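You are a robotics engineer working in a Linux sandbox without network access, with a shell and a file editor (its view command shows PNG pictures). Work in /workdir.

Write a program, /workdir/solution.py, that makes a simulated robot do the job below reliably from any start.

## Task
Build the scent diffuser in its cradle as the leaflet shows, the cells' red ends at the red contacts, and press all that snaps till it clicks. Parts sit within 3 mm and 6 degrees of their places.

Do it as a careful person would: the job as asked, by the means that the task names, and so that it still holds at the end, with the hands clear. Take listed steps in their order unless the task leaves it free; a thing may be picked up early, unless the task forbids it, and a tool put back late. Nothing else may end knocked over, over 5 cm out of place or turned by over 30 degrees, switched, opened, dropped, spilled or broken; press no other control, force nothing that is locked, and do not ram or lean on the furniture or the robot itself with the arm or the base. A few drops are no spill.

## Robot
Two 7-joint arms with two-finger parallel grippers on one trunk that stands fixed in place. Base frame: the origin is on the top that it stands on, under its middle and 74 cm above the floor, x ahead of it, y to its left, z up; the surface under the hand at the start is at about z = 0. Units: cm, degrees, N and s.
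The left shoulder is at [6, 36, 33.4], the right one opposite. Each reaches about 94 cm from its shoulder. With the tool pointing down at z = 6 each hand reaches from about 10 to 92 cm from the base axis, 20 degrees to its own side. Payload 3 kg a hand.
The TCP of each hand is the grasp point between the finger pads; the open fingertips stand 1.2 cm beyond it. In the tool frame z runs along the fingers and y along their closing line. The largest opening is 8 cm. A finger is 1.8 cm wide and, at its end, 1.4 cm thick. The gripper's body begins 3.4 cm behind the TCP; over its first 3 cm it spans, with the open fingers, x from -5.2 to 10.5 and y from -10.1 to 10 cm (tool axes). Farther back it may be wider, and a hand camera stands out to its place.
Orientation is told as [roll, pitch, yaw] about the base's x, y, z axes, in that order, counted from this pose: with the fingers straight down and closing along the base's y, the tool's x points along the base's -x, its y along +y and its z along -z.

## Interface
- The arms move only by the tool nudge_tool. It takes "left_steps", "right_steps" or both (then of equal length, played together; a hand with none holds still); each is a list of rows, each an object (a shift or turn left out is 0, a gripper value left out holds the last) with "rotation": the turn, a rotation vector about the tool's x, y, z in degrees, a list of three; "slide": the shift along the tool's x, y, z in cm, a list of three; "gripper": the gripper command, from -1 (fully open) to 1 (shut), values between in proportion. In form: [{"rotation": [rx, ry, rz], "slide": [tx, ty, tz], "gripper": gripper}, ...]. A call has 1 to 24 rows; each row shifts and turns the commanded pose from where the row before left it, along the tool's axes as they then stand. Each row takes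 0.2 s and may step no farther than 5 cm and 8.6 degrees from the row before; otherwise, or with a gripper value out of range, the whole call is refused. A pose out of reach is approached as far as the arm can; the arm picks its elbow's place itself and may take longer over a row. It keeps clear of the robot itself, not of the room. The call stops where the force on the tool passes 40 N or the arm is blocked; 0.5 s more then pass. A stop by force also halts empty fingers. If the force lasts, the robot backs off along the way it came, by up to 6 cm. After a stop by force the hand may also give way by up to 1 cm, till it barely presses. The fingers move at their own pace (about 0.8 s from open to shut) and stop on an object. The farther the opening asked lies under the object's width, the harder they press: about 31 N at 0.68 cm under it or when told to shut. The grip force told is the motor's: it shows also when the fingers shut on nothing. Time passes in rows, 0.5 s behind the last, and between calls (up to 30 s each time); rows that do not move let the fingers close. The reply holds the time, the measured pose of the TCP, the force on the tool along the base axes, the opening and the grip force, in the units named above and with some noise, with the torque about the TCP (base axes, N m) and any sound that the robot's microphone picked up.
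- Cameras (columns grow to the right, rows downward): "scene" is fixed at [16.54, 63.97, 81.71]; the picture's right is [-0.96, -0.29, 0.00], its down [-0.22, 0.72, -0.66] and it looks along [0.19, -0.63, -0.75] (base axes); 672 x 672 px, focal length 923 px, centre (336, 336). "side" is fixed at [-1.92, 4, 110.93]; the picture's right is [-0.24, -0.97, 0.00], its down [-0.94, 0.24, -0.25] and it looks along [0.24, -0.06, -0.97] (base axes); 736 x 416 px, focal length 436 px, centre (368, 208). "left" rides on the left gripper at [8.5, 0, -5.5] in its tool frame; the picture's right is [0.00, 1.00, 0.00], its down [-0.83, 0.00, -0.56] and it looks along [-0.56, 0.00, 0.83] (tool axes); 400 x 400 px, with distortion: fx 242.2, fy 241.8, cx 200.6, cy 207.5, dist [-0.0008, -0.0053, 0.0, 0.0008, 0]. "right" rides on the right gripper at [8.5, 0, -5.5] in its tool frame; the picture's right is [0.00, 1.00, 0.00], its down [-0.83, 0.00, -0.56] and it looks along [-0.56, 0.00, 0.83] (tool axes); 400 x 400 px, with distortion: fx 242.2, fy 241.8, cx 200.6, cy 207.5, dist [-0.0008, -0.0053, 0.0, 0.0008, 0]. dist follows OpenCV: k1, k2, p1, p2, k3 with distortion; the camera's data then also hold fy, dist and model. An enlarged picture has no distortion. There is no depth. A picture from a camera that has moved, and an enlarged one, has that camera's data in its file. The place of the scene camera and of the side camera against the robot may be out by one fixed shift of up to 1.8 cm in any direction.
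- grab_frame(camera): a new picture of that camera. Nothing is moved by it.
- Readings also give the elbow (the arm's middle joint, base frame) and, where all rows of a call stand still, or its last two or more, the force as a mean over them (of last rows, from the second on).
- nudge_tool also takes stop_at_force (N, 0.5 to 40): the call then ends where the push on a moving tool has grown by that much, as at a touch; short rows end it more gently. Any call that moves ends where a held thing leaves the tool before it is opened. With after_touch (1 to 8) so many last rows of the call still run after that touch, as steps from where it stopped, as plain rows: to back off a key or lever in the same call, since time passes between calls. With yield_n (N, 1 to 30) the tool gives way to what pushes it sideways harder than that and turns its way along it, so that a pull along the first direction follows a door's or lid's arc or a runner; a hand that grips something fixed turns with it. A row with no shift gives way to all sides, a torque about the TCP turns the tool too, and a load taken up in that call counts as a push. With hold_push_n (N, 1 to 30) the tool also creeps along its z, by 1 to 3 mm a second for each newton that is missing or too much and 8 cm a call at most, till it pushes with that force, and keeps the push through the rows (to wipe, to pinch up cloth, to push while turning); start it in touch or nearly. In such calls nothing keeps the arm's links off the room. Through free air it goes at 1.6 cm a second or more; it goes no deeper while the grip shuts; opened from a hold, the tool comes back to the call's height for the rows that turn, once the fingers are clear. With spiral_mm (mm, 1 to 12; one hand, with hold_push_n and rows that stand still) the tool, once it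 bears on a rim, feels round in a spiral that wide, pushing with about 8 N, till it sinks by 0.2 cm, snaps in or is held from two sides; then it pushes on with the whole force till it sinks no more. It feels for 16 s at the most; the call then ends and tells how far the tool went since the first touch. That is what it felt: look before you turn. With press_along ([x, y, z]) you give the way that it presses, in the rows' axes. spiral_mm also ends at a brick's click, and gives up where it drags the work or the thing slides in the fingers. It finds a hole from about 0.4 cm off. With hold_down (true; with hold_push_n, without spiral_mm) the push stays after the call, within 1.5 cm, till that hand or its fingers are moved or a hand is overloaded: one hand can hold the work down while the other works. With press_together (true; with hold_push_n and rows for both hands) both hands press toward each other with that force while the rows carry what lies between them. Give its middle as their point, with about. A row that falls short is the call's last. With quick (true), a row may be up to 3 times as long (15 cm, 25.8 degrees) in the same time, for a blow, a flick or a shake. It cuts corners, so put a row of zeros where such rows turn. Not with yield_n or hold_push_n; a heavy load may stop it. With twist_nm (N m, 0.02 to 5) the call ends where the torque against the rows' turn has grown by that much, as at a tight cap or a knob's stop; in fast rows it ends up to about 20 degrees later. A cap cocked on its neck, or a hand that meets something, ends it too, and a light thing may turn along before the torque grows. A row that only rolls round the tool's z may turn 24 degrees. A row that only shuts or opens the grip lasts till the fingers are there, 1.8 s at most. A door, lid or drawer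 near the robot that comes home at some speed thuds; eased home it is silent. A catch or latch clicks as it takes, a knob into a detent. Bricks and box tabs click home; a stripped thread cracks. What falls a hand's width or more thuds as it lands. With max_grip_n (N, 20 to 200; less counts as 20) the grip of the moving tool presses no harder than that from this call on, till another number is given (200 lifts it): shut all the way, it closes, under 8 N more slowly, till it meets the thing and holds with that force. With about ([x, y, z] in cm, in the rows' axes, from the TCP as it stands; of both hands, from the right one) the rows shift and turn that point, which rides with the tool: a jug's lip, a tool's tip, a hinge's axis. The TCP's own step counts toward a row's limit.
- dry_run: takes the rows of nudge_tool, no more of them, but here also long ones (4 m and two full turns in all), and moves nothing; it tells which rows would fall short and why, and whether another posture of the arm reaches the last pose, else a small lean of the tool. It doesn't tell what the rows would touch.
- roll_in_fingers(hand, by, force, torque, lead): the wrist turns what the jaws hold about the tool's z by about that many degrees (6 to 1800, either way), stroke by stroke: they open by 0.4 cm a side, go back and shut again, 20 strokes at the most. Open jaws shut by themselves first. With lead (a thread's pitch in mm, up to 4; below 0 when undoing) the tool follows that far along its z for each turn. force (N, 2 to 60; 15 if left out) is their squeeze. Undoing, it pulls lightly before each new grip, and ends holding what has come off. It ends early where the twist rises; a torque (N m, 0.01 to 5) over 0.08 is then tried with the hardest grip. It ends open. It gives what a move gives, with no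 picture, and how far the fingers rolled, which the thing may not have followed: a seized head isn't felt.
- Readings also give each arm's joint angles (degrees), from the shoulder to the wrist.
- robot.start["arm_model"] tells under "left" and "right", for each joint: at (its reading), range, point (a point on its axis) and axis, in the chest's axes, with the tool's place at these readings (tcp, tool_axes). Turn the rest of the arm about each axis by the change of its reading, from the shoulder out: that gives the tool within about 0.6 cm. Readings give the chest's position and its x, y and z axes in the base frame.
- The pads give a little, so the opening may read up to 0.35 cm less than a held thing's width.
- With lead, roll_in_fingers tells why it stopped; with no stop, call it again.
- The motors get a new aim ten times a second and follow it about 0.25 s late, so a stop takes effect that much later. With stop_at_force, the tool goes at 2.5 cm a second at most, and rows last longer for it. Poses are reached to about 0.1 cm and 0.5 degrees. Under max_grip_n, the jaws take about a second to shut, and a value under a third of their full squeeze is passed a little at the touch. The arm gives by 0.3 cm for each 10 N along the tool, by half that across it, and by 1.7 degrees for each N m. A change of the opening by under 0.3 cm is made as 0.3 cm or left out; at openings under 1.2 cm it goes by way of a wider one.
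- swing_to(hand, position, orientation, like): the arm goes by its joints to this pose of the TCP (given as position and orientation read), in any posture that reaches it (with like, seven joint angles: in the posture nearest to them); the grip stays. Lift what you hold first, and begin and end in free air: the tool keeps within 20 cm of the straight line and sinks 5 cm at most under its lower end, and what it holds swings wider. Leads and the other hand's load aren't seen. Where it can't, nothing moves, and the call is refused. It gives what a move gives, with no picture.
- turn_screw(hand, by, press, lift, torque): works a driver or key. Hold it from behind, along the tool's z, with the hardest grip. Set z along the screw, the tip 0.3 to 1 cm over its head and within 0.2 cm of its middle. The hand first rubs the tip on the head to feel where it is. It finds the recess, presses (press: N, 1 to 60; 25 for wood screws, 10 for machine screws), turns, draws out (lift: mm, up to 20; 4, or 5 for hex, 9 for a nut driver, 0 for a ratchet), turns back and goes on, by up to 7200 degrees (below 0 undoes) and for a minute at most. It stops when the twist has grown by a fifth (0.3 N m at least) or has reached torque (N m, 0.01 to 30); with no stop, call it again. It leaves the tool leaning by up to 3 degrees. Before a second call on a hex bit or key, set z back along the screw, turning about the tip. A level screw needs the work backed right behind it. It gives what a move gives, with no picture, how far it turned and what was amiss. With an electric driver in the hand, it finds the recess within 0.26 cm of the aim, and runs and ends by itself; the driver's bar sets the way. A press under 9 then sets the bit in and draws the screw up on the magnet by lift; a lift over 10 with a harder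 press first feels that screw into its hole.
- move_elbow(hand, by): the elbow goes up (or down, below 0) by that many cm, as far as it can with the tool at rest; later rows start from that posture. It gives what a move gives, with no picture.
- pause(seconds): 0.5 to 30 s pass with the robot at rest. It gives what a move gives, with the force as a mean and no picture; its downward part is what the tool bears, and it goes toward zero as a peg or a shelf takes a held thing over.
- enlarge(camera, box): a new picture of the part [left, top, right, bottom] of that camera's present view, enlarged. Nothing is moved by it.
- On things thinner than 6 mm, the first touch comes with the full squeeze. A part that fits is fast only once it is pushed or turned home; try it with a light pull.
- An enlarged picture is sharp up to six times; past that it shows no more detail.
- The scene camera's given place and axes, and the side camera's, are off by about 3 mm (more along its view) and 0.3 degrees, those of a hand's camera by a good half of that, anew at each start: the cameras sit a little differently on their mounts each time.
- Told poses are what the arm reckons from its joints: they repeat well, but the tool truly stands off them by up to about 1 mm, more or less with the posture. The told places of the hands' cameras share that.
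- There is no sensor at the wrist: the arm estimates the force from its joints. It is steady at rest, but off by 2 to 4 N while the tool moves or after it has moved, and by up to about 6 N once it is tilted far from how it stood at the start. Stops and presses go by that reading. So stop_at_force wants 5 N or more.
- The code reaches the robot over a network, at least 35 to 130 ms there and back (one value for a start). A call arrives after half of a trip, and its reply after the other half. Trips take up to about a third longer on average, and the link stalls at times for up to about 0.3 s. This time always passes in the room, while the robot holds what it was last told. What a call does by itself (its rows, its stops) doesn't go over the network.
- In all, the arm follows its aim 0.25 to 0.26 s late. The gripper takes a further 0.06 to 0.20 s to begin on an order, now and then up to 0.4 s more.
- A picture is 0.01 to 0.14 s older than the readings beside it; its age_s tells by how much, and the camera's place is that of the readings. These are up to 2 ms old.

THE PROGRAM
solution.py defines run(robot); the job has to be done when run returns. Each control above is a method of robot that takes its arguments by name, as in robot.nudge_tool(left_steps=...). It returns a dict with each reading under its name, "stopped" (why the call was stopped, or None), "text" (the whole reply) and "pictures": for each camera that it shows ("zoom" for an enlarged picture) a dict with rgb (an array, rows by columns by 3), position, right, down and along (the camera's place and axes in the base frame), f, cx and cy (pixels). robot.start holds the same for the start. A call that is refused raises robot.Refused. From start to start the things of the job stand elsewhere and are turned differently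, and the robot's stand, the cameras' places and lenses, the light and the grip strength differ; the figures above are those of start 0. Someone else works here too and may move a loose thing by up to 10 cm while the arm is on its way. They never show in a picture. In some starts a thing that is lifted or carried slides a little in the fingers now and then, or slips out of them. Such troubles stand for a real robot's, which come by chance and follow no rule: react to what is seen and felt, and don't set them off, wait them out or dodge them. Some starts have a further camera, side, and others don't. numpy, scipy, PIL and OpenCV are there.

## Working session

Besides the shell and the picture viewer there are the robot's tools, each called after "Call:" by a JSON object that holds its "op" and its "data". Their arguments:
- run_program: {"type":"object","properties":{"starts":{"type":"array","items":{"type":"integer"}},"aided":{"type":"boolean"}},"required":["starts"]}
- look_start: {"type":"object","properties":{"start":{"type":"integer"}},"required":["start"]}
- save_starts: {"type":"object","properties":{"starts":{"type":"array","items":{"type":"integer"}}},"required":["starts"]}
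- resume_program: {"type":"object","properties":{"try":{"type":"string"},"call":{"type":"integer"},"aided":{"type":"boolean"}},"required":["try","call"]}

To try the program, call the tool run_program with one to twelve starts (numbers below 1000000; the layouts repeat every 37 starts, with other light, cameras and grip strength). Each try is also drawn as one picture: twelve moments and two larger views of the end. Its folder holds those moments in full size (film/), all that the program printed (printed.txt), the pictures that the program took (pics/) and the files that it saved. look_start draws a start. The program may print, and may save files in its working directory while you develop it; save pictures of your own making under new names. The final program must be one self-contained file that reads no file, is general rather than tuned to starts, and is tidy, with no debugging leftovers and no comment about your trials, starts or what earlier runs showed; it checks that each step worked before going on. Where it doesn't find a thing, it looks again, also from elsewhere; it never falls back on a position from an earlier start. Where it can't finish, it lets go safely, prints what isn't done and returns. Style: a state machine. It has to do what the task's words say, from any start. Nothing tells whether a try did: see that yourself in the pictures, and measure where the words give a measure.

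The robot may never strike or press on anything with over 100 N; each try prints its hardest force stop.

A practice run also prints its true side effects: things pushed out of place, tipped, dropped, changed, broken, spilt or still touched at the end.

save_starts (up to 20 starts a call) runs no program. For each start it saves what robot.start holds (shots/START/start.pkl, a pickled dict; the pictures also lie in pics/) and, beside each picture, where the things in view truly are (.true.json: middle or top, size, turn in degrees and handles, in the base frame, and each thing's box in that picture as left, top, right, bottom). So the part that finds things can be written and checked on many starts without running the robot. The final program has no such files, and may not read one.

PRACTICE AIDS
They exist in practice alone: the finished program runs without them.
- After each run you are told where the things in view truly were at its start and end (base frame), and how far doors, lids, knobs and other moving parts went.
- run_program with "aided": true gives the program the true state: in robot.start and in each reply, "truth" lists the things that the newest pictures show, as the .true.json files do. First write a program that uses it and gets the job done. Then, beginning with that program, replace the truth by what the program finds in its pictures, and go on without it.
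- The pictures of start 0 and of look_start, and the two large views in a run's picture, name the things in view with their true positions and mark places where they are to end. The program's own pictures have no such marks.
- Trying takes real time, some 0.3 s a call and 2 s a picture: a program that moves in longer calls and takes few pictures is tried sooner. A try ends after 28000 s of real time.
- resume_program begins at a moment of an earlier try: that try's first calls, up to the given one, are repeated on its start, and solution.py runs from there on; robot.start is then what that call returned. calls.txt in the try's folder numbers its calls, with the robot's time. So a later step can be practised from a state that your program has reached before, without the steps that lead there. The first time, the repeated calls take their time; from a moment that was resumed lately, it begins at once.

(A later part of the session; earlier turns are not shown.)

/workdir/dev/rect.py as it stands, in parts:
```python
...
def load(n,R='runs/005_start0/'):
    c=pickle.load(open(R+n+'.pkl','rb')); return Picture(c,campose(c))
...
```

View /workdir/start0/pics/000_scene.png

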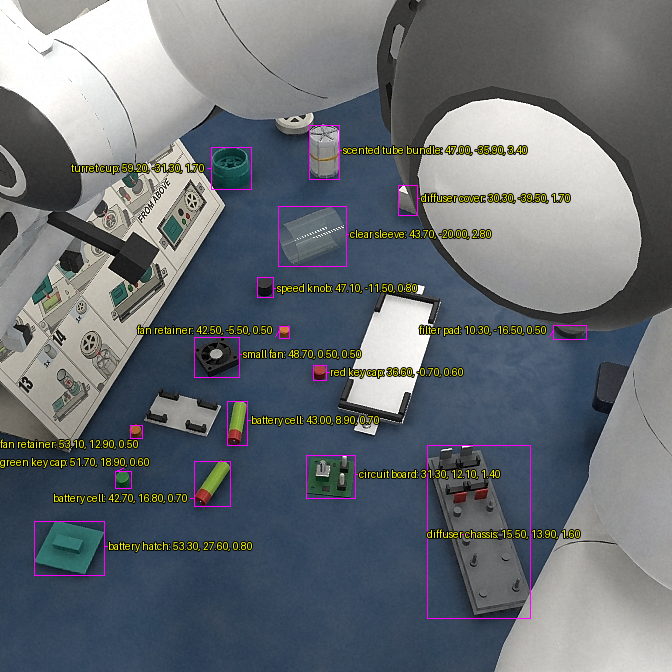

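View /workdir/runs/004_start0/leaf.png

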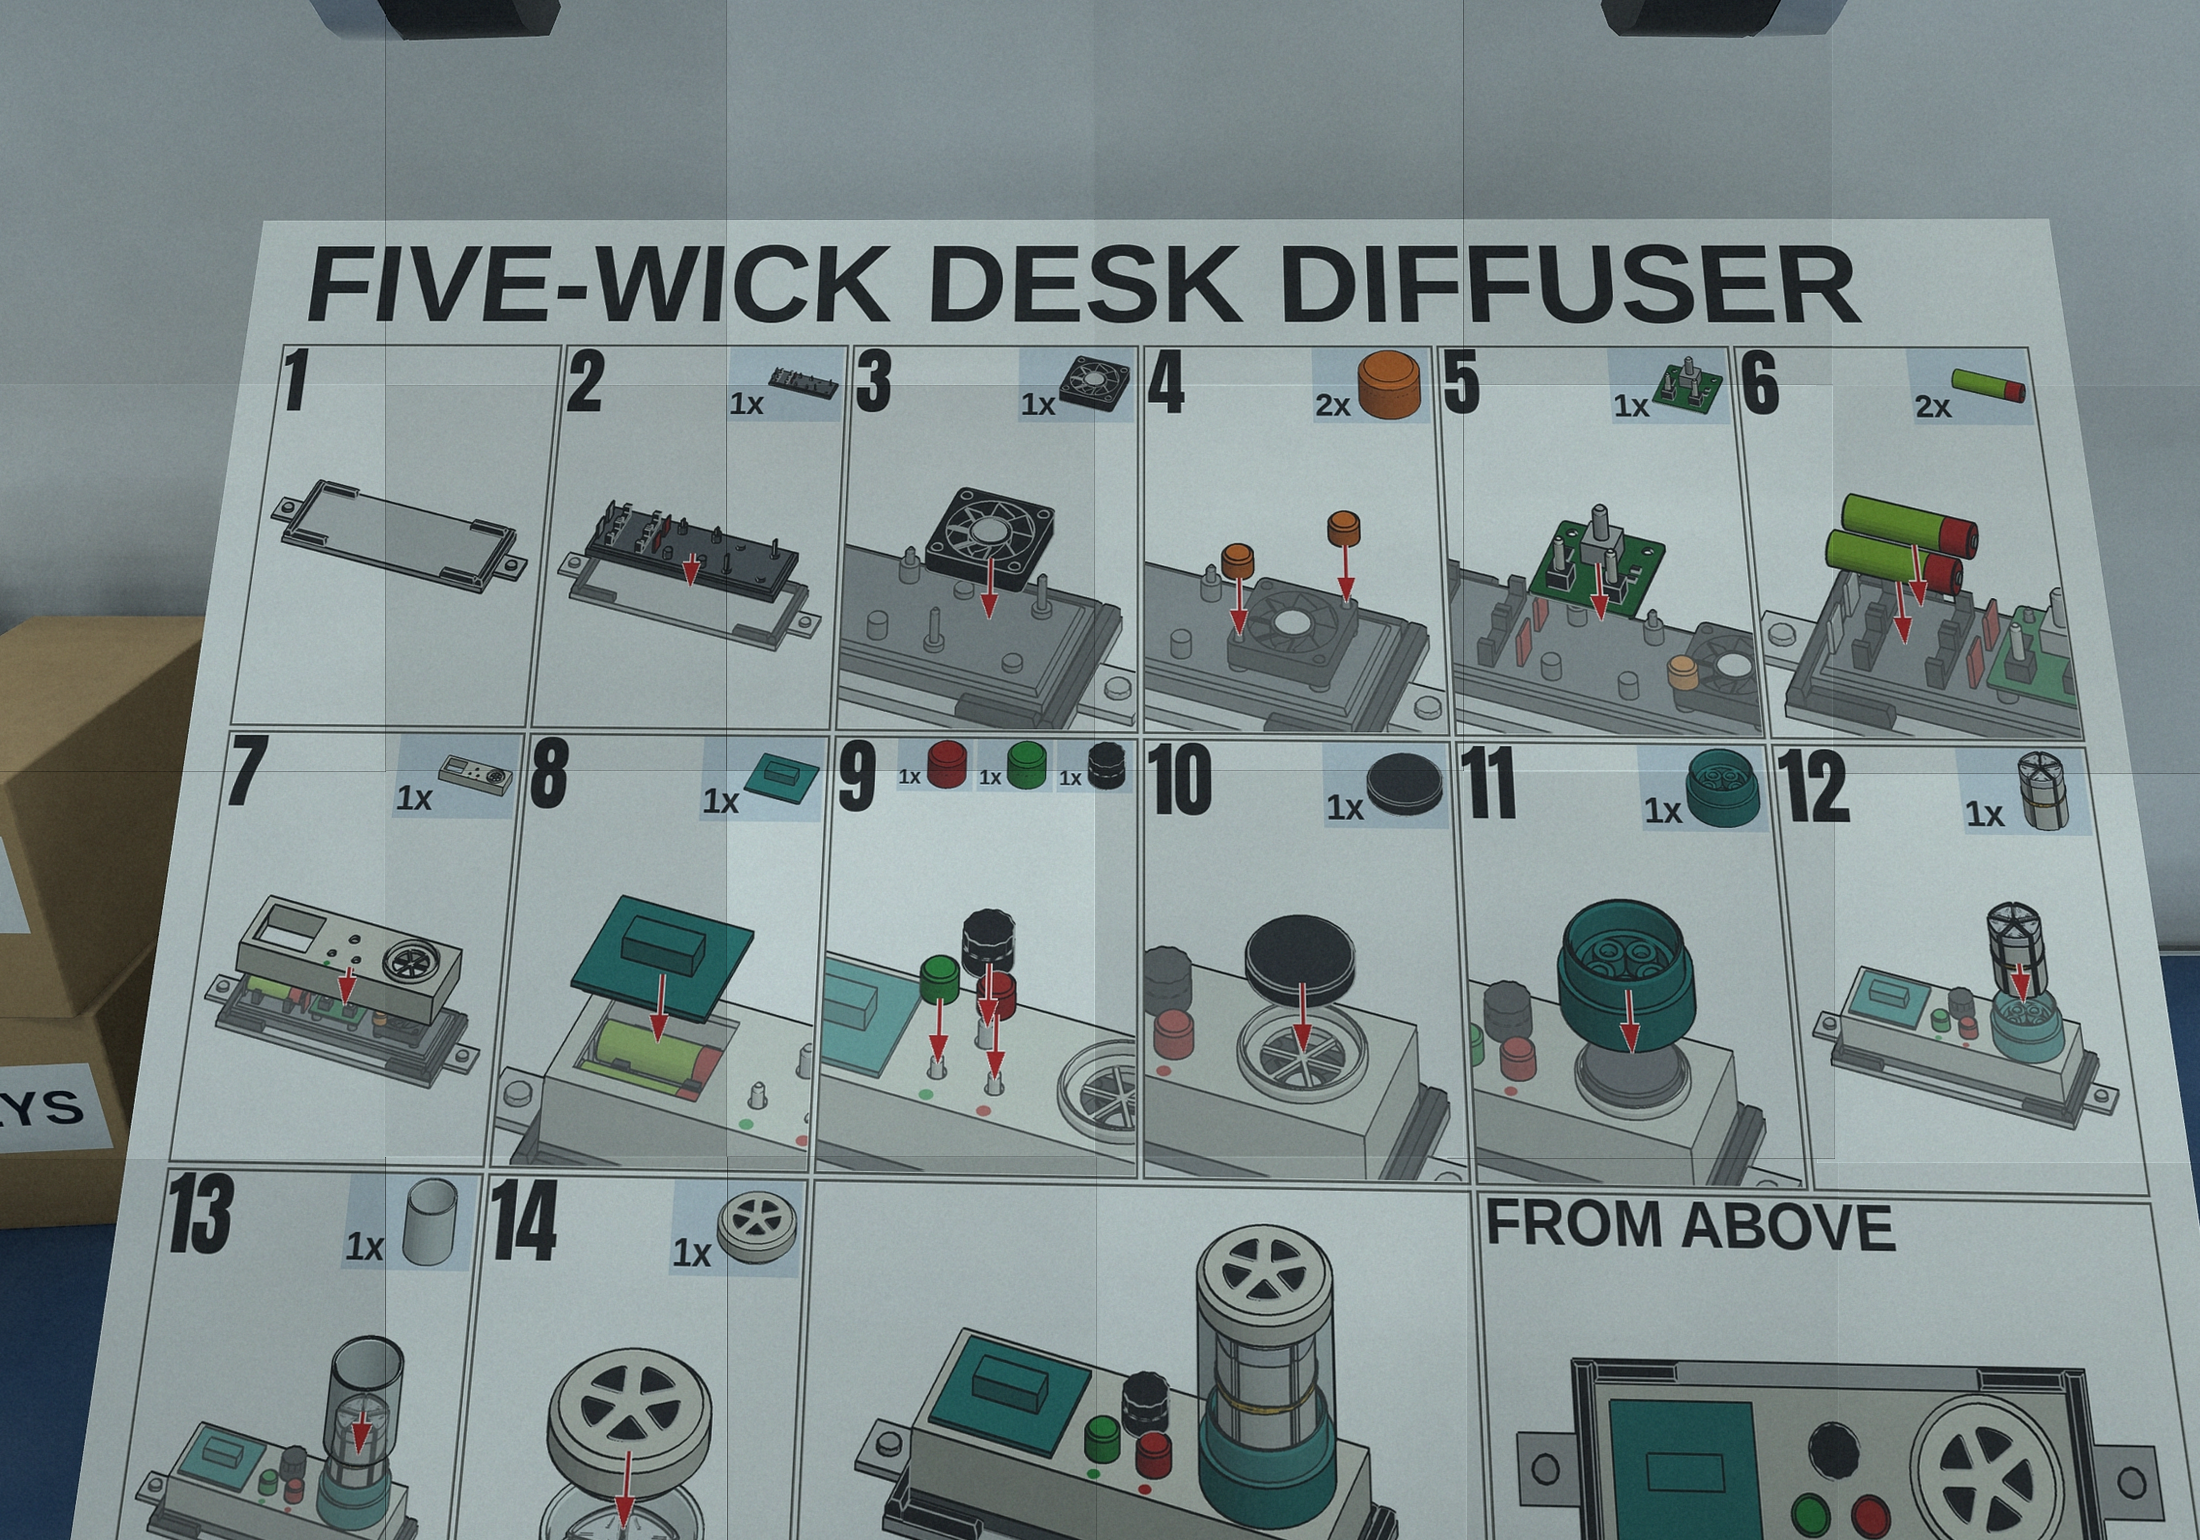

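```bash
cd /workdir && cat dev/pfit.py && cat dev/pfit2.py && cat dev/cal2.py && cat tmp/mont.py && cat dev/rect.py
```

```text
import sys,pickle; sys.path[:0]=['/workdir/dev','/workdir/tmp']
from core import *
from rect import load
from mont import mont
from types import SimpleNamespace as NS
S=(-1,1)
def pm(a): return (-a,a)
def chassis(p):
    s=Shape().box(pm(p.L),pm(p.W),(0,p.h)).box(pm(p.l),pm(p.w),(p.h,p.h2))
    for a in S:
        s.post(p.br,(p.h2,p.bz),(p.fx+a*p.fp,-a*p.fp)).post(p.br,(p.h2,p.bz),(p.fx+a*p.fp,a*p.fp)).post(p.pr,(p.bz,p.pz),(p.fx+a*p.fp,a*p.fp),0.1)
        s.post(p.br,(p.h2,p.sz),(a*p.sx,-p.sy)).post(p.br,(p.h2,p.sz),(a*p.sx,p.sy)).post(p.pr,(p.sz,p.qz),(a*p.sx,p.sy),0.1)
        s.box((p.r0,p.r1),(a*p.c0,a*p.c1),(p.h2,p.rz)).box((p.s0,p.s1),(a*p.c0,a*p.c1),(p.h2,p.rz2))
        for x in (p.k0,p.k1):
            xs=(x-p.kw,x+p.kw)
            s.box(xs,(a*p.y1,a*p.y2),(p.h2,p.kz0),posts=False).box(xs,(a*p.y0,a*p.y1),(p.h2,p.kz),foot=False).box(xs,(a*p.y2,a*p.y3),(p.h2,p.kz))
    return s
def cover(p):
    s=Shape().box(pm(p.L),pm(p.W),(0,p.h)).rectangle((p.x0,p.x1),pm(p.wy),p.h)
    s.lathe([(p.ro,p.h),(p.ro,p.rz),(p.ri,p.rz),(p.ri,p.h)],(p.gx,0),rims=(1,2)).arc(p.gr,p.h,(p.gx,0)).arc(p.kr,p.h,(0,p.ky))
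    for a in S: s.arc(p.hr,p.h,(a*p.hx,p.hy)).arc(p.dr,p.h,(a*p.hx,p.dy))
    return s
def cradle(p):
    s=Shape()
    for a in S:
        s.line((-p.x0,a*p.W,p.h),(p.x0,a*p.W,p.h)).line((-p.L,a*p.W,0),(p.L,a*p.W,0))
        s.line((a*p.l,-p.w,p.h),(a*p.l,p.w,p.h)).rectangle((a*p.t0,a*p.t1),pm(p.W),p.z)
        s.block((a*p.l,a*p.L),pm(p.W),(0,p.z-.2)).block((a*p.t0,a*p.t1),pm(p.W),(0,p.z))
        s.loop([(a*p.L,-p.tw),(a*p.T,-p.tw),(a*p.T,p.tw),(a*p.L,p.tw)],p.th).block((a*p.L,a*p.T),pm(p.tw),(0,p.th)).post(p.br,(p.th,p.bz),(a*p.bx,0))
        for b in S:
            s.rectangle((a*p.x0,a*p.l),(b*p.w,b*p.W),p.h).block((a*p.x0,a*p.l),(b*p.w,b*p.W),(p.h,p.z-.2))
            s.rectangle((a*p.x1,a*p.x2),(b*p.u0,b*p.u1),p.z).block((a*p.x1,a*p.x2),(b*p.u0,b*p.u1),(p.h,p.z))
    return s.block(pm(p.L),pm(p.W),(0,p.h))
def fan(p):
    s=Shape(.12).box(pm(p.L),pm(p.L),(0,p.h),margin=.35,posts=False).arc(p.r,p.h).arc(p.hub,p.hz)
    for a in S:
        for b in S: s.arc(p.hr,p.h,(a*p.hx,b*p.hx))
    return s
def board(p):
    s=Shape(.12).box(pm(p.L),pm(p.W),(0,p.h),margin=.3,posts=False)
    s.box(pm(p.pw),(p.py-p.pw,p.py+p.pw),(p.h,p.pz),foot=False).post(p.sr,(p.pz,p.top),(0,p.py),.1,foot=False)
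    for a in S:
        s.arc(p.hr,p.h,(a*p.hx,p.hy)).box((a*p.kx-p.kw,a*p.kx+p.kw),(p.ky-p.kw,p.ky+p.kw),(p.h,p.kz)).post(p.kr,(p.kz,p.top2),(a*p.kx,p.ky),.1)
    return s
def hatch(p):
    return Shape(.12).box(pm(p.L),pm(p.W),(p.z0,p.h),posts=False).box(pm(p.l),pm(p.w),(p.h,p.top))
def button(p):
    return Shape(.08).lathe([(0,0),(p.r,0),(p.r,p.z),(p.r2,p.h),(0,p.h)])
def knob(p):
    return Shape(.08).post(p.r,(0,p.h))
def cup(p):
    s=Shape(.15).lathe([(0,0),(p.r,0),(p.r,p.z1),(p.r2,p.z1),(p.r2,p.z2),(p.r3,p.h),(p.r4,p.h),(p.r5,p.z3),(p.r5,p.z4),(0,p.z4)],rims=(1,2,3,4,5,6,7))
    for k in range(5): s.arc(p.so,p.sz,polar(p.sr,72*k)).arc(p.si,p.sz,polar(p.sr,72*k))
    return s
def five(s,pts,z,close=True):
    for k in range(5):
        c=[tuple(turn((0,0,72*k))[:2,:2]@q) for q in pts]
        for a,b in zip(c,c[1:]): s.line((*a,z),(*b,z),.04)
    return s
def lid(p):
    s=Shape(.12).lathe([(0,0),(p.r0,0),(p.r0,p.z0),(p.r,p.z0),(p.r,p.z1),(p.r2,p.h),(0,p.h)],rims=(3,4,5))
    for b in S: five(s,[(p.x0,b*p.y0),(p.x1,b*p.y1)],p.h)
    for k in range(5): s.arc(p.ra,p.h,start=72*k-19,end=72*k+19)
    return s
def bundle(p):
    s=Shape(.1)
    for b in S:
        five(s,[(p.x0,b*p.y0),(p.x1,b*p.y1)],p.h); five(s,[(p.u0,b*p.v0),(p.u1,b*p.v1)],p.h)
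        for z in (p.h,p.zc): five(s,[(p.a0,0),(p.a1,b*.5),(p.a2,b*.95)],z)
        five(s,[(p.b0,0),(p.b1,b*.45),(p.b2,b*.85)],p.h)
        five(s,[(p.c0,0),(p.c1,b*.45),(p.c2,b*.85)],p.zb)
    s.arc(p.rb,p.z1).arc(p.rb,p.z2)
    s.cones+=[(0,0,1.8,.6,1.8,p.zc),(0,0,1.95,p.zc,1.95,p.h),(0,0,1.95,p.h,0,p.h)]
    return s
def sleeve(p):
    s=Shape(.15); 
    for z in pm(p.h): s.arc(p.r,z).arc(p.ri,z)
    s.flanks.append((0,0,p.r,-p.h,p.r,p.h)); return s
def cell(p):
    return Shape(.1).lathe([(0,-p.a),(p.r,-p.a),(p.r,p.m),(p.r,p.b),(0,p.b)])
LIE=turn((0,90,0))
J=dict(
chassis=(chassis,flat(15.5,13.9,0,118),dict(L=8.8,W=2.9,h=.7,l=8.5,w=2.55,h2=.95,br=.38,bz=1.25,fx=5.5,fp=1.6,pr=.18,pz=2.9,sz=1.65,sx=1.6,sy=1.7,qz=2.4,r0=-3.0,r1=-2.8,c0=.5,c1=1.7,rz=2.6,s0=-8.3,s1=-8.1,rz2=2.9,k0=-6.8,k1=-4.2,kw=.25,y0=.07,y1=.35,y2=1.85,y3=2.13,kz0=1.45,kz=2.25)),
cover=(cover,flat(30.3,-39.5,0,75),dict(L=8.8,W=2.9,h=3.0,x0=-8.0,x1=-3.2,wy=2.08,ro=2.31,ri=2.15,rz=3.4,gx=5.5,gr=1.5,kr=.41,ky=.8,hr=.33,hx=1.1,hy=-1.3,dr=.26,dy=-2.45)),
cradle=(cradle,flat(29.26,-5.97,0,-90),dict(L=9.5,W=3.55,h=.5,l=8.85,w=2.95,x0=5.6,t0=9.05,t1=9.5,z=1.2,tw=1.15,T=11.4,th=.35,br=.45,bz=.65,bx=10.45,x1=5.8,x2=8.6,u0=3.15,u1=3.5)),
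fan=(fan,flat(48.7,.5,0,138),dict(L=2,h=1,r=1.7,hub=.72,hz=.95,hr=.2,hx=1.6)),
board=(board,flat(31.3,12.1,0,-80),dict(L=2.2,W=2.3,h=.16,pw=.65,py=.8,pz=1.1,sr=.3,top=2.8,top2=2.8,hr=.2,hx=1.6,hy=1.7,kx=1.1,ky=-1.3,kw=.42,kz=.9,kr=.22)),
hatch=(hatch,flat(53.3,27.6,0,-177),dict(L=2.65,W=2.35,z0=.6,h=.8,l=1.25,w=.5,top=1.6)),
retainer=(button,flat(42.5,-5.5,0),dict(r=.6,z=.78,r2=.48,h=.9)),
red=(button,flat(36.6,-.7,0),dict(r=.7,z=.98,r2=.58,h=1.1)),
knob=(knob,flat(47.1,-11.5,0),dict(r=.93,h=1.5)),
cup=(cup,flat(59.2,-31.3,0,145),dict(r=2.75,z1=2.0,r2=2.5,z2=3.15,r3=2.38,h=3.3,r4=2.28,r5=2.15,z3=3.15,z4=1.7,so=.65,si=.35,sz=1.7,sr=1.13)),
lid=(lid,flat(54.6,-45.1,0,-104),dict(r0=2.4,z0=.6,r=2.75,z1=1.7,r2=2.47,h=2.0,x0=.68,y0=.13,x1=1.35,y1=.62,ra=1.65)),
bundle=(bundle,flat(47,-35.9,0,119),dict(h=6.8,zc=5.9,x0=.3,y0=.18,x1=1.6,y1=1.1,u0=.45,v0=.08,u1=1.55,v1=.9,a0=2.0,a1=1.95,a2=1.82,b0=1.85,b1=1.81,b2=1.71,c0=1.9,c1=1.86,c2=1.75,zb=.6,rb=2.0,z1=3.1,z2=3.35)),
sleeve=(sleeve,frame((43.7,-20,2.8),turn((0,0,46))@LIE),dict(r=2.8,ri=2.6,h=3.4)),
cell=(cell,frame((43,8.9,.7),turn((0,0,102))@LIE),dict(r=.7,a=2.5,m=1.3,b=2.4)),
)
def pfit(name,pics=None,fixed=(),iters=6,spec=None,cov0=None):
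    f,pose,par=spec or J[name]; keys=[k for k in par if k not in fixed]; x0=np.array([par[k] for k in keys],float); x=x0.copy()
    pics=pics or [load(f'{name}_{i}') for i in range(4)]
    mk=lambda x:f(NS(**{**par,**dict(zip(keys,x))}))
    cov=spread(.2,.12,.2,1.0) if cov0 is None else cov0
    poses=[pose]*len(pics); n=len(keys)
    for it in range(iters):
        sh=mk(x); H=np.zeros((n+6*len(pics),)*2); g=np.zeros(len(H)); sup=[]
        H[:n,:n]+=np.eye(n)/.1**2; g[:n]+=(x0-x)/.1**2
        shs=[mk(x+1e-4*e) for e in np.eye(n)]
        for v,pic in enumerate(pics):
            if it<2: F=fit_shape(sh,pose,cov,[pic]); poses[v]=F.pose
            cr=crossings(sh,poses[v],[pic],(),.25); eye=carry(inverse(poses[v]),pic.eye); P=sh.edges(eye)[0]
            D=np.stack([(((q.edges(eye)[0]-P)[cr.index]@poses[v][:3,:3].T)*cr.levers[:,:3]).sum(1)/1e-4 if len(q.edges(eye)[0])==len(P) else np.zeros(len(cr.index)) for q in shs],1)
            blur=max(.07*.65**it,.018); ag=cr.agreement(np.zeros((1,6)),blur)[:,:,0]; b=ag.argmax(1); r=np.arange(len(b)); w=ag[r,b]/.02**2
            A=np.zeros((len(b),len(H))); A[:,:n]=D; A[:,n+6*v:n+6*v+6]=cr.levers
            H+=A.T*w@A; g+=A.T*w@cr.offsets[r,b]; I=np.linalg.inv(cov); sl=slice(n+6*v,n+6*v+6); H[sl,sl]+=I*10; g[sl]+=10*I@step_between(poses[v],pose); sup.append(round(float(ag[r,b].mean()),2))
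        d=np.linalg.solve(H,g); x=x+d[:n]; poses=[shifted(p,d[n+6*v:n+6*v+6]) for v,p in enumerate(poses)]
    print(name,sup,' '.join(f'{k}={v:.3f}' for k,v in zip(keys,x)))
    print('   ',[step_between(pose,p).round(2).tolist() for p in poses])
    return [overlay(pic,[(mk(x),p)],size=SIZE) for pic,p in zip(pics,poses)]
SIZE=400
FIX=dict(chassis=('L',),cover=('L',),fan=('L',),board=('L',),hatch=('L','top'),retainer=('r',),red=('r',),knob=('h',),cup=('r',),lid=('h',),bundle=('h',),sleeve=('h',),cell=('a',),cradle=())
if __name__=='__main__':
    SIZE=int(sys.argv[1]); ims=[]
    for n in sys.argv[3:]: ims+=pfit(n,fixed=FIX[n],iters=9)
    mont(ims,int(sys.argv[2]))
import sys; sys.path[:0]=['/workdir/dev','/workdir/tmp']
import pfit as P
from pfit import *
c,s=polar(1,34.216)
NOM=frame((8.5,0,-5.5),np.array([[0,1,0],[-c,0,-s],[-s,0,c]]).T)
M=shifted(NOM,[-0.008,-0.129,-0.033,-0.013,-0.221,0.053])
def cal(n):
    out=[]
    for i in range(4):
        c=pickle.load(open(f'runs/005_start0/{n}_{i}.pkl','rb')); out.append(Picture(c,campose(c)@inverse(NOM)@M))
    return out
def cradle(p):
    s=Shape()
    for a in S:
        s.line((-p.x0,a*p.W,p.h),(p.x0,a*p.W,p.h)).line((-p.L,a*p.W2,0),(p.L,a*p.W2,0))
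        s.line((a*p.l,-p.w,p.h),(a*p.l,p.w,p.h)).line((a*p.l,-p.w,p.zm),(a*p.l,p.w,p.zm)).line((a*p.L,-p.W,p.h),(a*p.L,p.W,p.h))
        s.block((a*p.l,a*p.L),pm(p.W),(0,p.zm)).block((a*(p.l+.2),a*(p.L-.2)),pm(p.W-.2),(0,p.z))
        s.loop([(a*p.L,-p.tw),(a*p.T,-p.tw),(a*p.T,p.tw),(a*p.L,p.tw)],p.th).block((a*p.L,a*p.T),pm(p.tw),(0,p.th)).post(p.br,(p.th,p.bz),(a*p.bx,0))
        for b in S:
            s.box((a*p.x0,a*p.l),(b*p.w,b*p.W),(p.h,p.zm))
            s.rectangle((a*(p.x0+p.c),a*(p.l-p.c)),(b*(p.w+p.c),b*(p.W-p.c2)),p.z).block((a*(p.x0+p.c),a*(p.l-p.c)),(b*(p.w+p.c),b*(p.W-p.c2)),(p.h,p.z))
    return s.block(pm(p.L),pm(p.W),(0,p.h))
P.SIZE=900
par=dict(L=9.55,W=3.6,W2=3.6,h=.5,l=8.9,w=3.0,x0=5.6,zm=1.0,z=1.2,tw=1.15,T=11.5,th=.3,br=.48,bz=.6,bx=10.5,c=.2,c2=.1)
a=pfit('cradle',cal('cradle'),iters=9,spec=(cradle,flat(29.3,-6.1,0,-90),par),cov0=spread(.08,.05,.1,.3))
J['cover'][2].update(h=3.0,rz=3.35,ro=2.32,gr=1.48,kr=.4,hr=.32,dr=.25,wy=2.09)
b=pfit('cover',cal('cover'),fixed=('L',),iters=9,cov0=spread(.08,.05,.1,.3))
d=pfit('sleeve',cal('sleeve'),iters=9,cov0=spread(.08,.05,.1,1))
cv2.imwrite('tmp/m.png',np.hstack([a[3][:620,:900],cv2.resize(cal('cover')[1].rgb[::-1,::-1,::-1],(900,900))[140:760]]))
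import sys; sys.path[:0]=['/workdir/dev','/workdir/tmp']
import pfit as P
from pfit import *
from scipy.optimize import least_squares
from dl import rmat
c,s=polar(1,34.216)
NOM=frame((8.5,0,-5.5),np.array([[0,1,0],[-c,0,-s],[-s,0,c]]).T)
M=shifted(NOM,[-0.008,-0.129,-0.033,-0.013,-0.221,0.053])
def fingers(x,w):
    s=Shape(.05); x=np.reshape(x,(-1,2,3))
    for a in S:
        for l in x: s.line(*[(q[0],a*(w/2+q[1]),q[2]) for q in l],margin=.08)
    return s
x0=np.array([[(.85,.9,-.5),(.85,.9,1.0)],[(.85,.8,-.5),(-.85,.8,-.5)],[(.75,.1,1.13),(.75,.8,1.13)],[(-.85,.05,-.47),(-.85,.7,-.47)]]).ravel()
pics=[(Picture(pickle.load(open(f'runs/006_start0/{n}.pkl','rb')),M),w) for n,w in (('fingers_open',8.01),('fingers_14',1.4))]
x=x0.copy()
for it in range(12):
    H=np.eye(len(x))/.1**2; g=(x0-x)/.1**2; sup=[]
    for pic,w in pics:
        sh=fingers(x,w); cr=crossings(sh,np.eye(4),[pic],(),.3)
        D=np.stack([((fingers(x+1e-5*e,w).points-sh.points)[cr.index]*cr.levers[:,:3]).sum(1)/1e-5 for e in np.eye(len(x))],1)
        ag=cr.agreement(np.zeros((1,6)),max(.08*.7**it,.015))[:,:,0]; b=ag.argmax(1); r=np.arange(len(b)); wt=ag[r,b]/.02**2
        H+=D.T*wt@D; g+=D.T*wt@cr.offsets[r,b]; sup.append(ag[r,b].mean())
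    x=x+np.linalg.solve(H,g)
print(x.reshape(-1,6),sup)
mont([overlay(pic,[(fingers(x,w),np.eye(4))],size=1200,pad=30,gain=1.5) for pic,w in pics[:1]],1)
E_=[]
for s in range(37):
    st=pickle.load(open(f'shots/{s}/start.pkl','rb'))
    for h in ('left','right'):
        c=dict(st['pictures'][h]); K=np.array([[c['f'],0,c['cx']-.5],[0,c['fy'],c['cy']-.5],[0,0,1]]); K2=np.array([[c['f']*2,0,c['cx']*2-.5],[0,c['f']*2,c['cy']*2-.5],[0,0,1]])
        m=cv2.initUndistortRectifyMap(K,np.array(c['dist']),None,K2,(800,800),cv2.CV_32FC1)
        c.update(rgb=cv2.remap(c['rgb'],*m,cv2.INTER_CUBIC),f=c['f']*2,cx=c['cx']*2,cy=c['cy']*2)
        F=fit_shape(fingers(x,8.0),np.eye(4),spread(.15,.15,.15,.15),[Picture(c,NOM)])
        E_.append(np.r_[step_between(np.eye(4),F.pose),F.support])
E_=np.array(E_); print(E_[:4]); print(E_.mean(0),E_.std(0),np.abs(E_).max(0),E_[:,6].min())
E_=[];ims=[]
a=NOM[:3,2]; C=spread(.1,.1,.12,.12); C[:3,:3]+=np.outer(a,a)*.2**2
for s in range(37):
    st=pickle.load(open(f'shots/{s}/start.pkl','rb'))
    for h in ('left','right'):
        c=dict(st['pictures'][h]); K=np.array([[c['f'],0,c['cx']-.5],[0,c['fy'],c['cy']-.5],[0,0,1]]); K2=np.array([[c['f']*2,0,c['cx']*2-.5],[0,c['f']*2,c['cy']*2-.5],[0,0,1]])
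        m=cv2.initUndistortRectifyMap(K,np.array(c['dist']),None,K2,(800,800),cv2.CV_32FC1)
        c.update(rgb=cv2.remap(c['rgb'],*m,cv2.INTER_CUBIC),f=c['f']*2,cx=c['cx']*2,cy=c['cy']*2)
        sh=fingers(x,8.0); F=fit_shape(sh,np.eye(4),C,[Picture(c,NOM)])
        e=step_between(np.eye(4),F.pose); E_.append(np.r_[e[:3]@NOM[:3,:3],e[3:],F.support])
        if s<6:
            sh.tangents=sh.tangents[sh.points[:,1]>0]; sh.points=sh.points[sh.points[:,1]>0]
            ims.append(overlay(Picture(c,NOM),[(sh,F.pose)],size=260,pad=14))
E_=np.array(E_); print(E_.mean(0),E_.std(0),np.abs(E_).max(0),E_[:,6].min()); print(np.sort(E_[:,2]).round(2)); mont(ims,6)
import sys,cv2,numpy as np,os
def mont(files,cols,w=None,out='tmp/m.png'):
    ims=[cv2.imread(f) if isinstance(f,str) else f for f in files]
    ims=[i if i is not None else np.zeros((10,10,3),np.uint8) for i in ims]
    if w: ims=[cv2.resize(i,(w,int(i.shape[0]*w/i.shape[1])),interpolation=cv2.INTER_AREA if w<i.shape[1] else cv2.INTER_CUBIC) for i in ims]
    H=max(i.shape[0] for i in ims);W=max(i.shape[1] for i in ims)
    rows=(len(ims)+cols-1)//cols
    M=np.zeros((rows*H,cols*W,3),np.uint8)
    for k,i in enumerate(ims):
        M[k//cols*H:k//cols*H+i.shape[0],k%cols*W:k%cols*W+i.shape[1]]=i
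    cv2.imwrite(out,M)
if __name__=='__main__':
    mont(sys.argv[3:],int(sys.argv[1]),int(sys.argv[2]) or None)
import sys,pickle; sys.path[:0]=['/workdir/dev','/workdir/tmp']
from core import *
from mont import mont
def load(n,R='runs/005_start0/'):
    c=pickle.load(open(R+n+'.pkl','rb')); return Picture(c,campose(c))
def rect(pic,pose,z,xr,yr,k,gain=1.4):
    X,Y=np.meshgrid(np.arange(xr[0],xr[1],1/k),np.arange(yr[1],yr[0],-1/k))
    u=pic.project(carry(pose,np.stack([X,Y,0*X+z],-1)))[0]
    im=np.clip(pic.sample(u,pic.rgb)[:,:,::-1]*gain,0,255).astype(np.uint8).copy()
    for x in range(int(np.ceil(xr[0])),int(xr[1])+1):
        for y in range(int(np.ceil(yr[0])),int(yr[1])+1):
            cv2.drawMarker(im,(int((x-xr[0])*k),int((yr[1]-y)*k)),(0,0,255) if x==y==0 else (0,255,255),0,6)
    return im
if __name__=='__main__':
    a=rect(load('cradle_0'),flat(27.0,-5.6,0,-105),0.6,(-12.5,12.5),(-5,5),60,1.0)
    b=np.hstack([rect(load('bundle_0'),flat(47,-35.9,0,119),6.8,(-2.5,2.5),(-2.5,2.5),100,1.2),rect(load('cup_0'),flat(59.2,-31.3,0,145),1.7,(-3.125,3.125),(-3.125,3.125),80,1.8),rect(load('lid_0'),flat(54.6,-45.1,0,-104),2,(-3.125,3.125),(-3.125,3.125),80,1.2)])
    cv2.imwrite('tmp/m.png',np.vstack([a,b]))
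```

```bash
cd /workdir && cat solution.py && ls runs/005_start0 runs/006_start0 | head -120 && python3 -c "
import pickle
d=pickle.load(open('shots/0/start.pkl','rb'))
for k,v in d.items():
    if k!='pictures': print(k, v if k!='text' else v[:1500])
"
```

```text
import sys; sys.path.insert(0,'/workdir/dev')
from dl import *
np.set_printoptions(precision=3,suppress=True,linewidth=200)
def run(robot):
    d=D(robot); h='right'
    def show(tag,r=None):
        c=robot.grab_frame(camera=h)['pictures'][h]; p,R=d.pose(h)
        print(tag,'t',d.last['time_s'],p,d.last[h+'_orientation'],'cam',c['position'],c['along'],'F',d.last[h+'_wrist_force'],'w',d.last[h+'_gripper_width'],d.last[h+'_grasp_force'],d.last['stopped'])
    d.swing('left',[35,50,30],[0,0,0])
    d.swing(h,[38,-28,15],[0,0,20]); show('swing')
    for i in range(3): d.up(robot.pause(seconds=0.5)); show('pause')
    for i in range(3): d.nudge(h,[{}]); show('zero')
    for i in range(4): d.nudge(h,[{'slide':[0.02,0,0]}]); show('0.02')
    for i in range(3): d.nudge(h,[{'slide':[0,0.1,0]}]); show('0.1')
    d.up(robot.pause(seconds=1)); show('pause')
    for i in range(4): d.go(h,[40,-27,5],[0,0,0]); show('go')
    d.up(robot.pause(seconds=1)); show('pause')
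    for i in range(2): d.go(h,[40,-27,5],[0,0,60]); show('go')
    d.up(robot.pause(seconds=1)); show('pause')
    for w in (4,2,1,0.6,0): d.grip(h,w); show(f'grip {w}')
    t=time.time()
    r=d.go(h,[40,-27,0],[0,0,60],step=0.3,stop_at_force=6); show('touch'); print(r['text'],time.time()-t)
    d.up(robot.pause(seconds=1)); show('pause')
    t=time.time()
    r=d.nudge(h,[{}]*10,hold_push_n=20); show('push'); print(r['text'],time.time()-t)
    d.up(robot.pause(seconds=1)); show('pause')
    d.nudge(h,[{'slide':[0,0,-1]}]); show('up1')
    d.grip(h,8)
    d.view(h,[27.5,-5,0],14,0,30)
    d.snap(h,d.pose(h)[0],6,'fingers_open',zoom=3)
    d.grip(h,1.4); d.up(robot.pause(seconds=1))
    d.snap(h,d.pose(h)[0],3,'fingers_14',zoom=3)
    d.swing(h,[35,-8,20],[0,0,0]);d.grip(h,3)
    d.view('left',[35,-8,20],24,-40,-90)
    d.snap('left',[35,-8,23],9,'hand_a',zoom=2)
    d.go(h,[35,-8,20],[0,0,90])
    d.snap('left',[35,-8,23],9,'hand_b',zoom=2)
runs/005_start0:
board_0.pkl
board_0.png
board_1.pkl
board_1.png
board_2.pkl
board_2.png
board_3.pkl
board_3.png
bundle_0.pkl
bundle_0.png
bundle_1.pkl
bundle_1.png
bundle_2.pkl
bundle_2.png
bundle_3.pkl
bundle_3.png
calls.txt
cell_0.pkl
cell_0.png
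cell_1.pkl
cell_1.png
cell_2.pkl
cell_2.png
cell_3.pkl
cell_3.png
chassis_0.pkl
chassis_0.png
chassis_1.pkl
chassis_1.png
chassis_2.pkl
chassis_2.png
chassis_3.pkl
chassis_3.png
cover_0.pkl
cover_0.png
cover_1.pkl
cover_1.png
cover_2.pkl
cover_2.png
cover_3.pkl
cover_3.png
cradle_0.pkl
cradle_0.png
cradle_1.pkl
cradle_1.png
cradle_2.pkl
cradle_2.png
cradle_3.pkl
cradle_3.png
cup_0.pkl
cup_0.png
cup_1.pkl
cup_1.png
cup_2.pkl
cup_2.png
cup_3.pkl
cup_3.png
fan_0.pkl
fan_0.png
fan_1.pkl
fan_1.png
fan_2.pkl
fan_2.png
fan_3.pkl
fan_3.png
film
film.png
hatch_0.pkl
hatch_0.png
hatch_1.pkl
hatch_1.png
hatch_2.pkl
hatch_2.png
hatch_3.pkl
hatch_3.png
knob_0.pkl
knob_0.png
knob_1.pkl
knob_1.png
knob_2.pkl
knob_2.png
knob_3.pkl
knob_3.png
lid_0.pkl
lid_0.png
lid_1.pkl
lid_1.png
lid_2.pkl
lid_2.png
lid_3.pkl
lid_3.png
pics
printed.txt
red_0.pkl
red_0.png
red_1.pkl
red_1.png
red_2.pkl
red_2.png
red_3.pkl
red_3.png
retainer_0.pkl
retainer_0.png
retainer_1.pkl
retainer_1.png
retainer_2.pkl
retainer_2.png
retainer_3.pkl
retainer_3.png
sleeve_0.pkl
sleeve_0.png
sleeve_1.pkl
sleeve_1.png
sleeve_2.pkl
sleeve_2.png
sleeve_3.pkl
sleeve_3.png
solution.py

stopped None
text time_s: 0.0
left_position: [54.05, 18.51, 26.85]
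left_orientation: [0.0, 0.0, 0.0]
left_wrist_force: [0.0, 0.0, 0.0]
left_wrist_torque: [0.0, 0.0, 0.0]
left_gripper_width: 8.01
left_grasp_force: 0.0
left_joint angles: [15.0, -1.7, 5.0, 130.6, 0.2, 51.1, 19.9]
left_elbow: [12.82, 33.39, 65.2]
right_position: [48.54, -35.9, 28.8]
right_orientation: [0.0, 0.0, 0.0]
right_wrist_force: [0.0, 0.0, 0.0]
right_wrist_torque: [0.0, 0.0, 0.0]
right_gripper_width: 8.01
right_grasp_force: 0.0
right_joint angles: [-0.6, -18.0, 0.7, 145.0, 0.3, 53.0, -0.1]
right_elbow: [4.1, -35.91, 66.01]
chest position: [0.01, -0.01, 33.39]
chest axes: [[1.0, 0.0004, 0.0], [-0.0004, 1.0, 0.0], [0.0, 0.0, 1.0]]
time_s 0.0
left_position [54.05, 18.51, 26.85]
left_orientation [0.0, 0.0, 0.0]
left_wrist_force [0.0, 0.0, 0.0]
left_wrist_torque [0.0, 0.0, 0.0]
left_gripper_width 8.01
left_grasp_force 0.0
left_joint angles [15.0, -1.7, 5.0, 130.6, 0.2, 51.1, 19.9]
left_elbow [12.82, 33.39, 65.2]
right_position [48.54, -35.9, 28.8]
right_orientation [0.0, 0.0, 0.0]
right_wrist_force [0.0, 0.0, 0.0]
right_wrist_torque [0.0, 0.0, 0.0]
right_gripper_width 8.01
right_grasp_force 0.0
right_joint angles [-0.6, -18.0, 0.7, 145.0, 0.3, 53.0, -0.1]
right_elbow [4.1, -35.91, 66.01]
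chest position [0.01, -0.01, 33.39]
chest axes [[1.0, 0.0004, 0.0], [-0.0004, 1.0, 0.0], [0.0, 0.0, 1.0]]
arm_model {'left': {'at': [15.03, -1.75, 4.96, 130.61, 0.15, 51.14, 19.88], 'range': [[-164.0, 164.0], [-99.0, 99.0], [-164.0, 164.0], [6.0, 174.0], [-164.0, 164.0], [-33.0, 179.0], [-209.0, 119.0]], 'point': [[6.0, 36.0, 0.0], [6.0, 36.0, 0.0], [5.07, 36.25, 31.59], [12.82, 33.43, 31.84], [45.79, 21.48, 14.16], [45.79, 21.48, 14.16], [54.07, 18.49, 3.46]], 'axis': [[0.0, 0.0, -1.0], [0.2593, 0.9658, 0.0], [0.0294, -0.0079, -0.9995], [0.3419, 0.9397, 0.0026], [-0.7322, 0.2646, 0.6276], [0.3403, 0.9403, 0.0006], [0.0, -0.0006, 1.0]], 'slides': [False, False, False, False, False, False, False], 'tcp': [54.07, 18.5, -6.54], 'tool_axes': [[-1.0, 0.0002, 0.0], [0.0002, 1.0, 0.0006], [0.0, 0.0006, -1.0]]}, 'right': {'at': [-0.59, -18.01, 0.69, 144.99, 0.27, 53.02, -0.12], 'range': [[-164.0, 164.0], [-99.0, 99.0], [-164.0, 164.0], [6.0, 174.0], [-164.0, 164.0], [-33.0, 179.0], [-209.0, 119.0]], 'point': [[6.0, -36.0, 0.0], [6.0, -36.0, 0.0], [-3.77, -35.9, 30.05], [4.07, -35.88, 32.61], [39.71, -35.9, 16.1], [39.71, -35.9, 16.1], [48.51, -35.92, 5.4]], 'axis': [[0.0, 0.0, 1.0], [0.0104, 0.9999, 0.0], [-0.3092, 0.0032, 0.951], [-0.001, 1.0, -0.0037], [0.7989, -0.0014, -0.6015], [0.0018, 1.0, 0.0], [0.0001, 0.0, -1.0]], 'slides': [False, False, False, False, False, False, False], 'tcp': [48.52, -35.92, -4.6], 'tool_axes': [[-1.0, -0.0004, -0.0001], [-0.0004, 1.0, 0.0], [0.0001, 0.0, -1.0]]}}
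```

```bash
cd /workdir && python3 tmp/mont.py 5 380 runs/005_start0/{chassis_1,cover_1,cradle_1,fan_1,board_1,hatch_1,retainer_1,red_1,knob_1,cell_1,cup_1,bundle_1,sleeve_1,lid_1,cradle_3}.png
```

```text
(no output)
```

View /workdir/tmp/m.png

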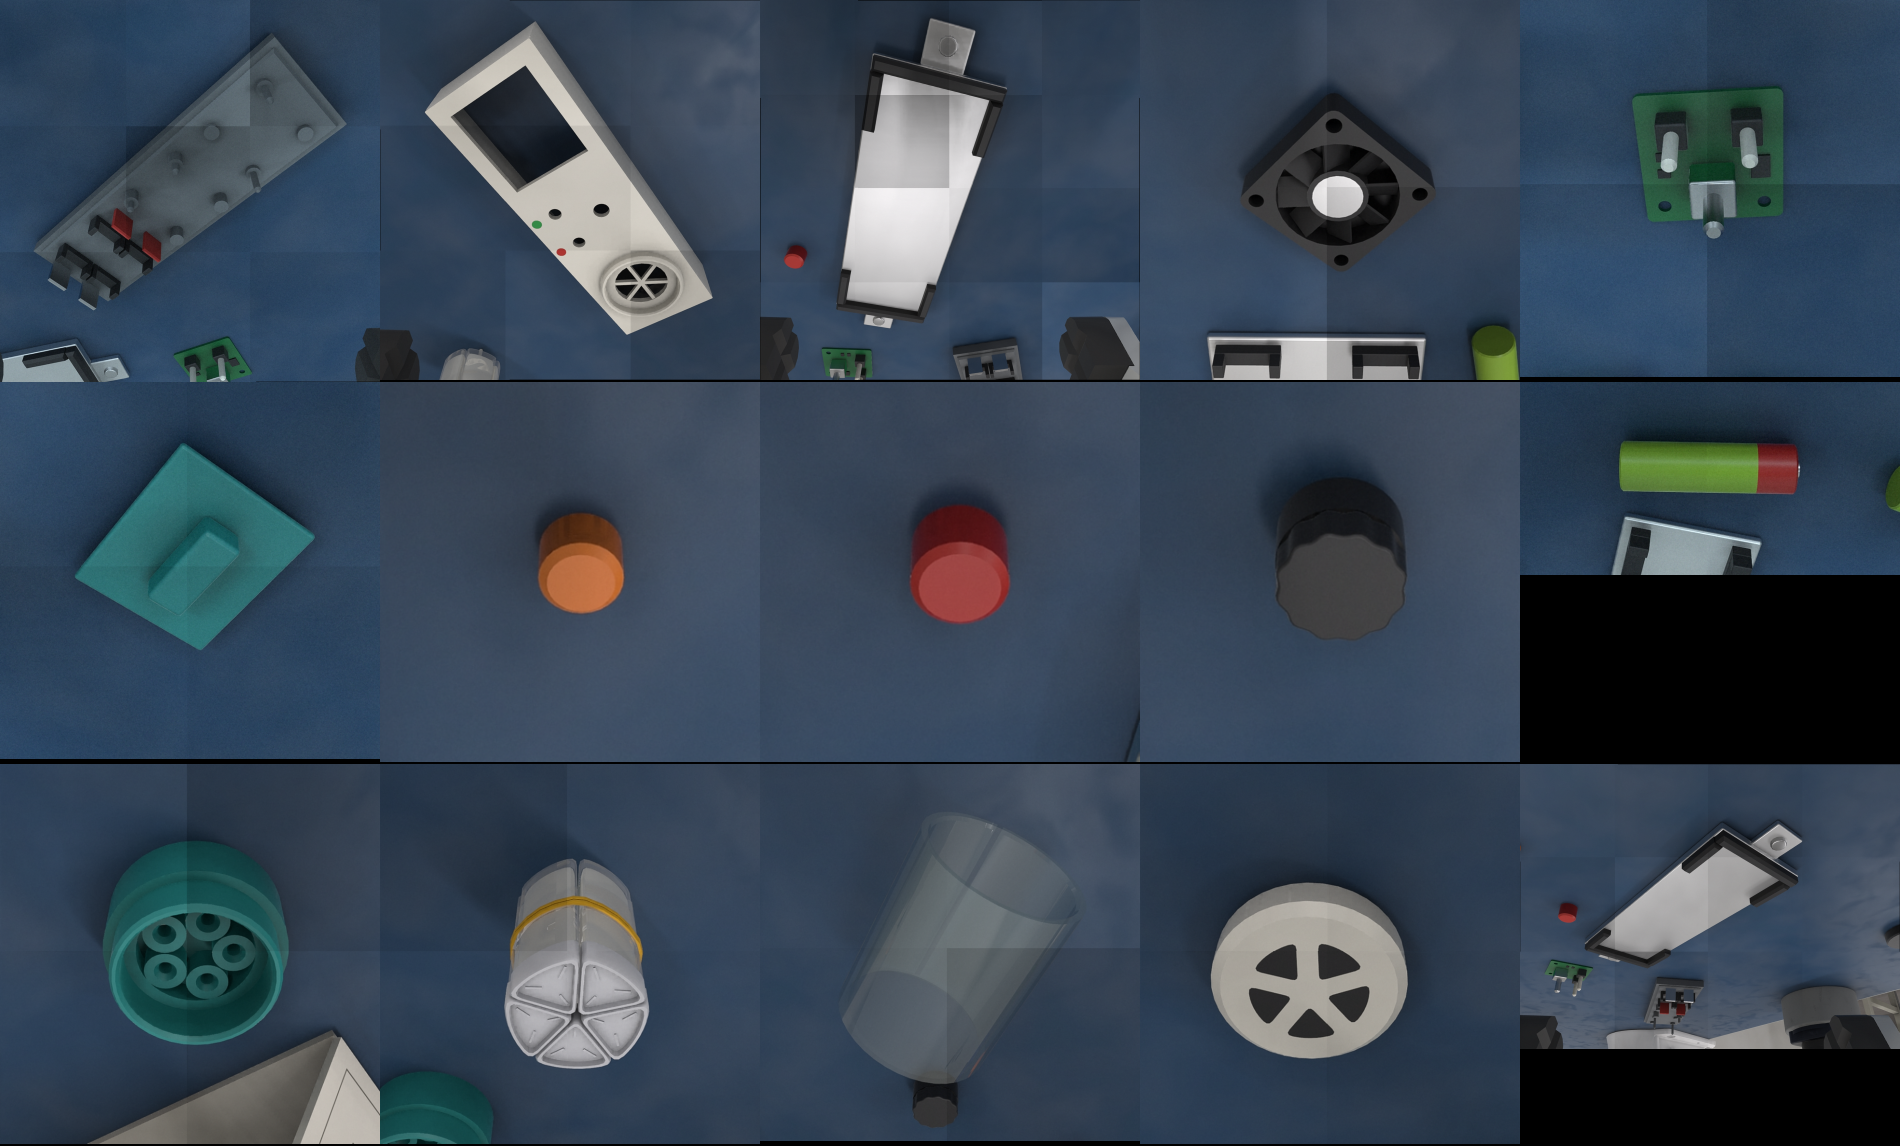

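```bash
cd /workdir && python3 tmp/mont.py 2 900 runs/006_start0/{fingers_open,fingers_14,hand_a,hand_b}.png && python3 - <<'E'
import pickle,numpy as np
A=pickle.load(open('tmp/allt.pkl','rb'))
print(type(A), A[0][:3] if isinstance(A[0],list) else A[0])
for s in range(37):
    T=A[s]
    P=np.array([t['middle'][:2] if 'middle' in t else t['top'][:2] for t in T if 'keeper' not in t['name']])
    dl=np.hypot(P[:,0]-6,P[:,1]-36); dr=np.hypot(P[:,0]-6,P[:,1]+36)
    print(s,len(P),'mean',P.mean(0).round(0),'L',dl.min().round(0),dl.max().round(0),'R',dr.min().round(0),dr.max().round(0),'mast',np.hypot(P[:,0]-3,P[:,1]).min().round(0))
E
```

```text
<class 'dict'> [{'name': 'diffuser chassis', 'centre': [15.5, 13.9, 1.6], 'size': [17.6, 5.8, 3.1], 'yaw': 118.0, 'tilt': 0, 'foot_top_z': [0.0, 3.1]}, {'name': 'small fan', 'centre': [48.7, 0.5, 0.5], 'size': [4.0, 4.0, 1.0], 'yaw': 138.0, 'tilt': 0, 'foot_top_z': [0.0, 1.0], 'box': [22, 48, 71, 101]}, {'name': 'circuit board', 'centre': [31.3, 12.1, 1.4], 'size': [4.4, 4.6, 2.8], 'yaw': -80.0, 'tilt': 0, 'foot_top_z': [0.0, 2.8]}]Traceback (most recent call last):
  File "<stdin>", line 6, in <module>
KeyError: 'top'
```

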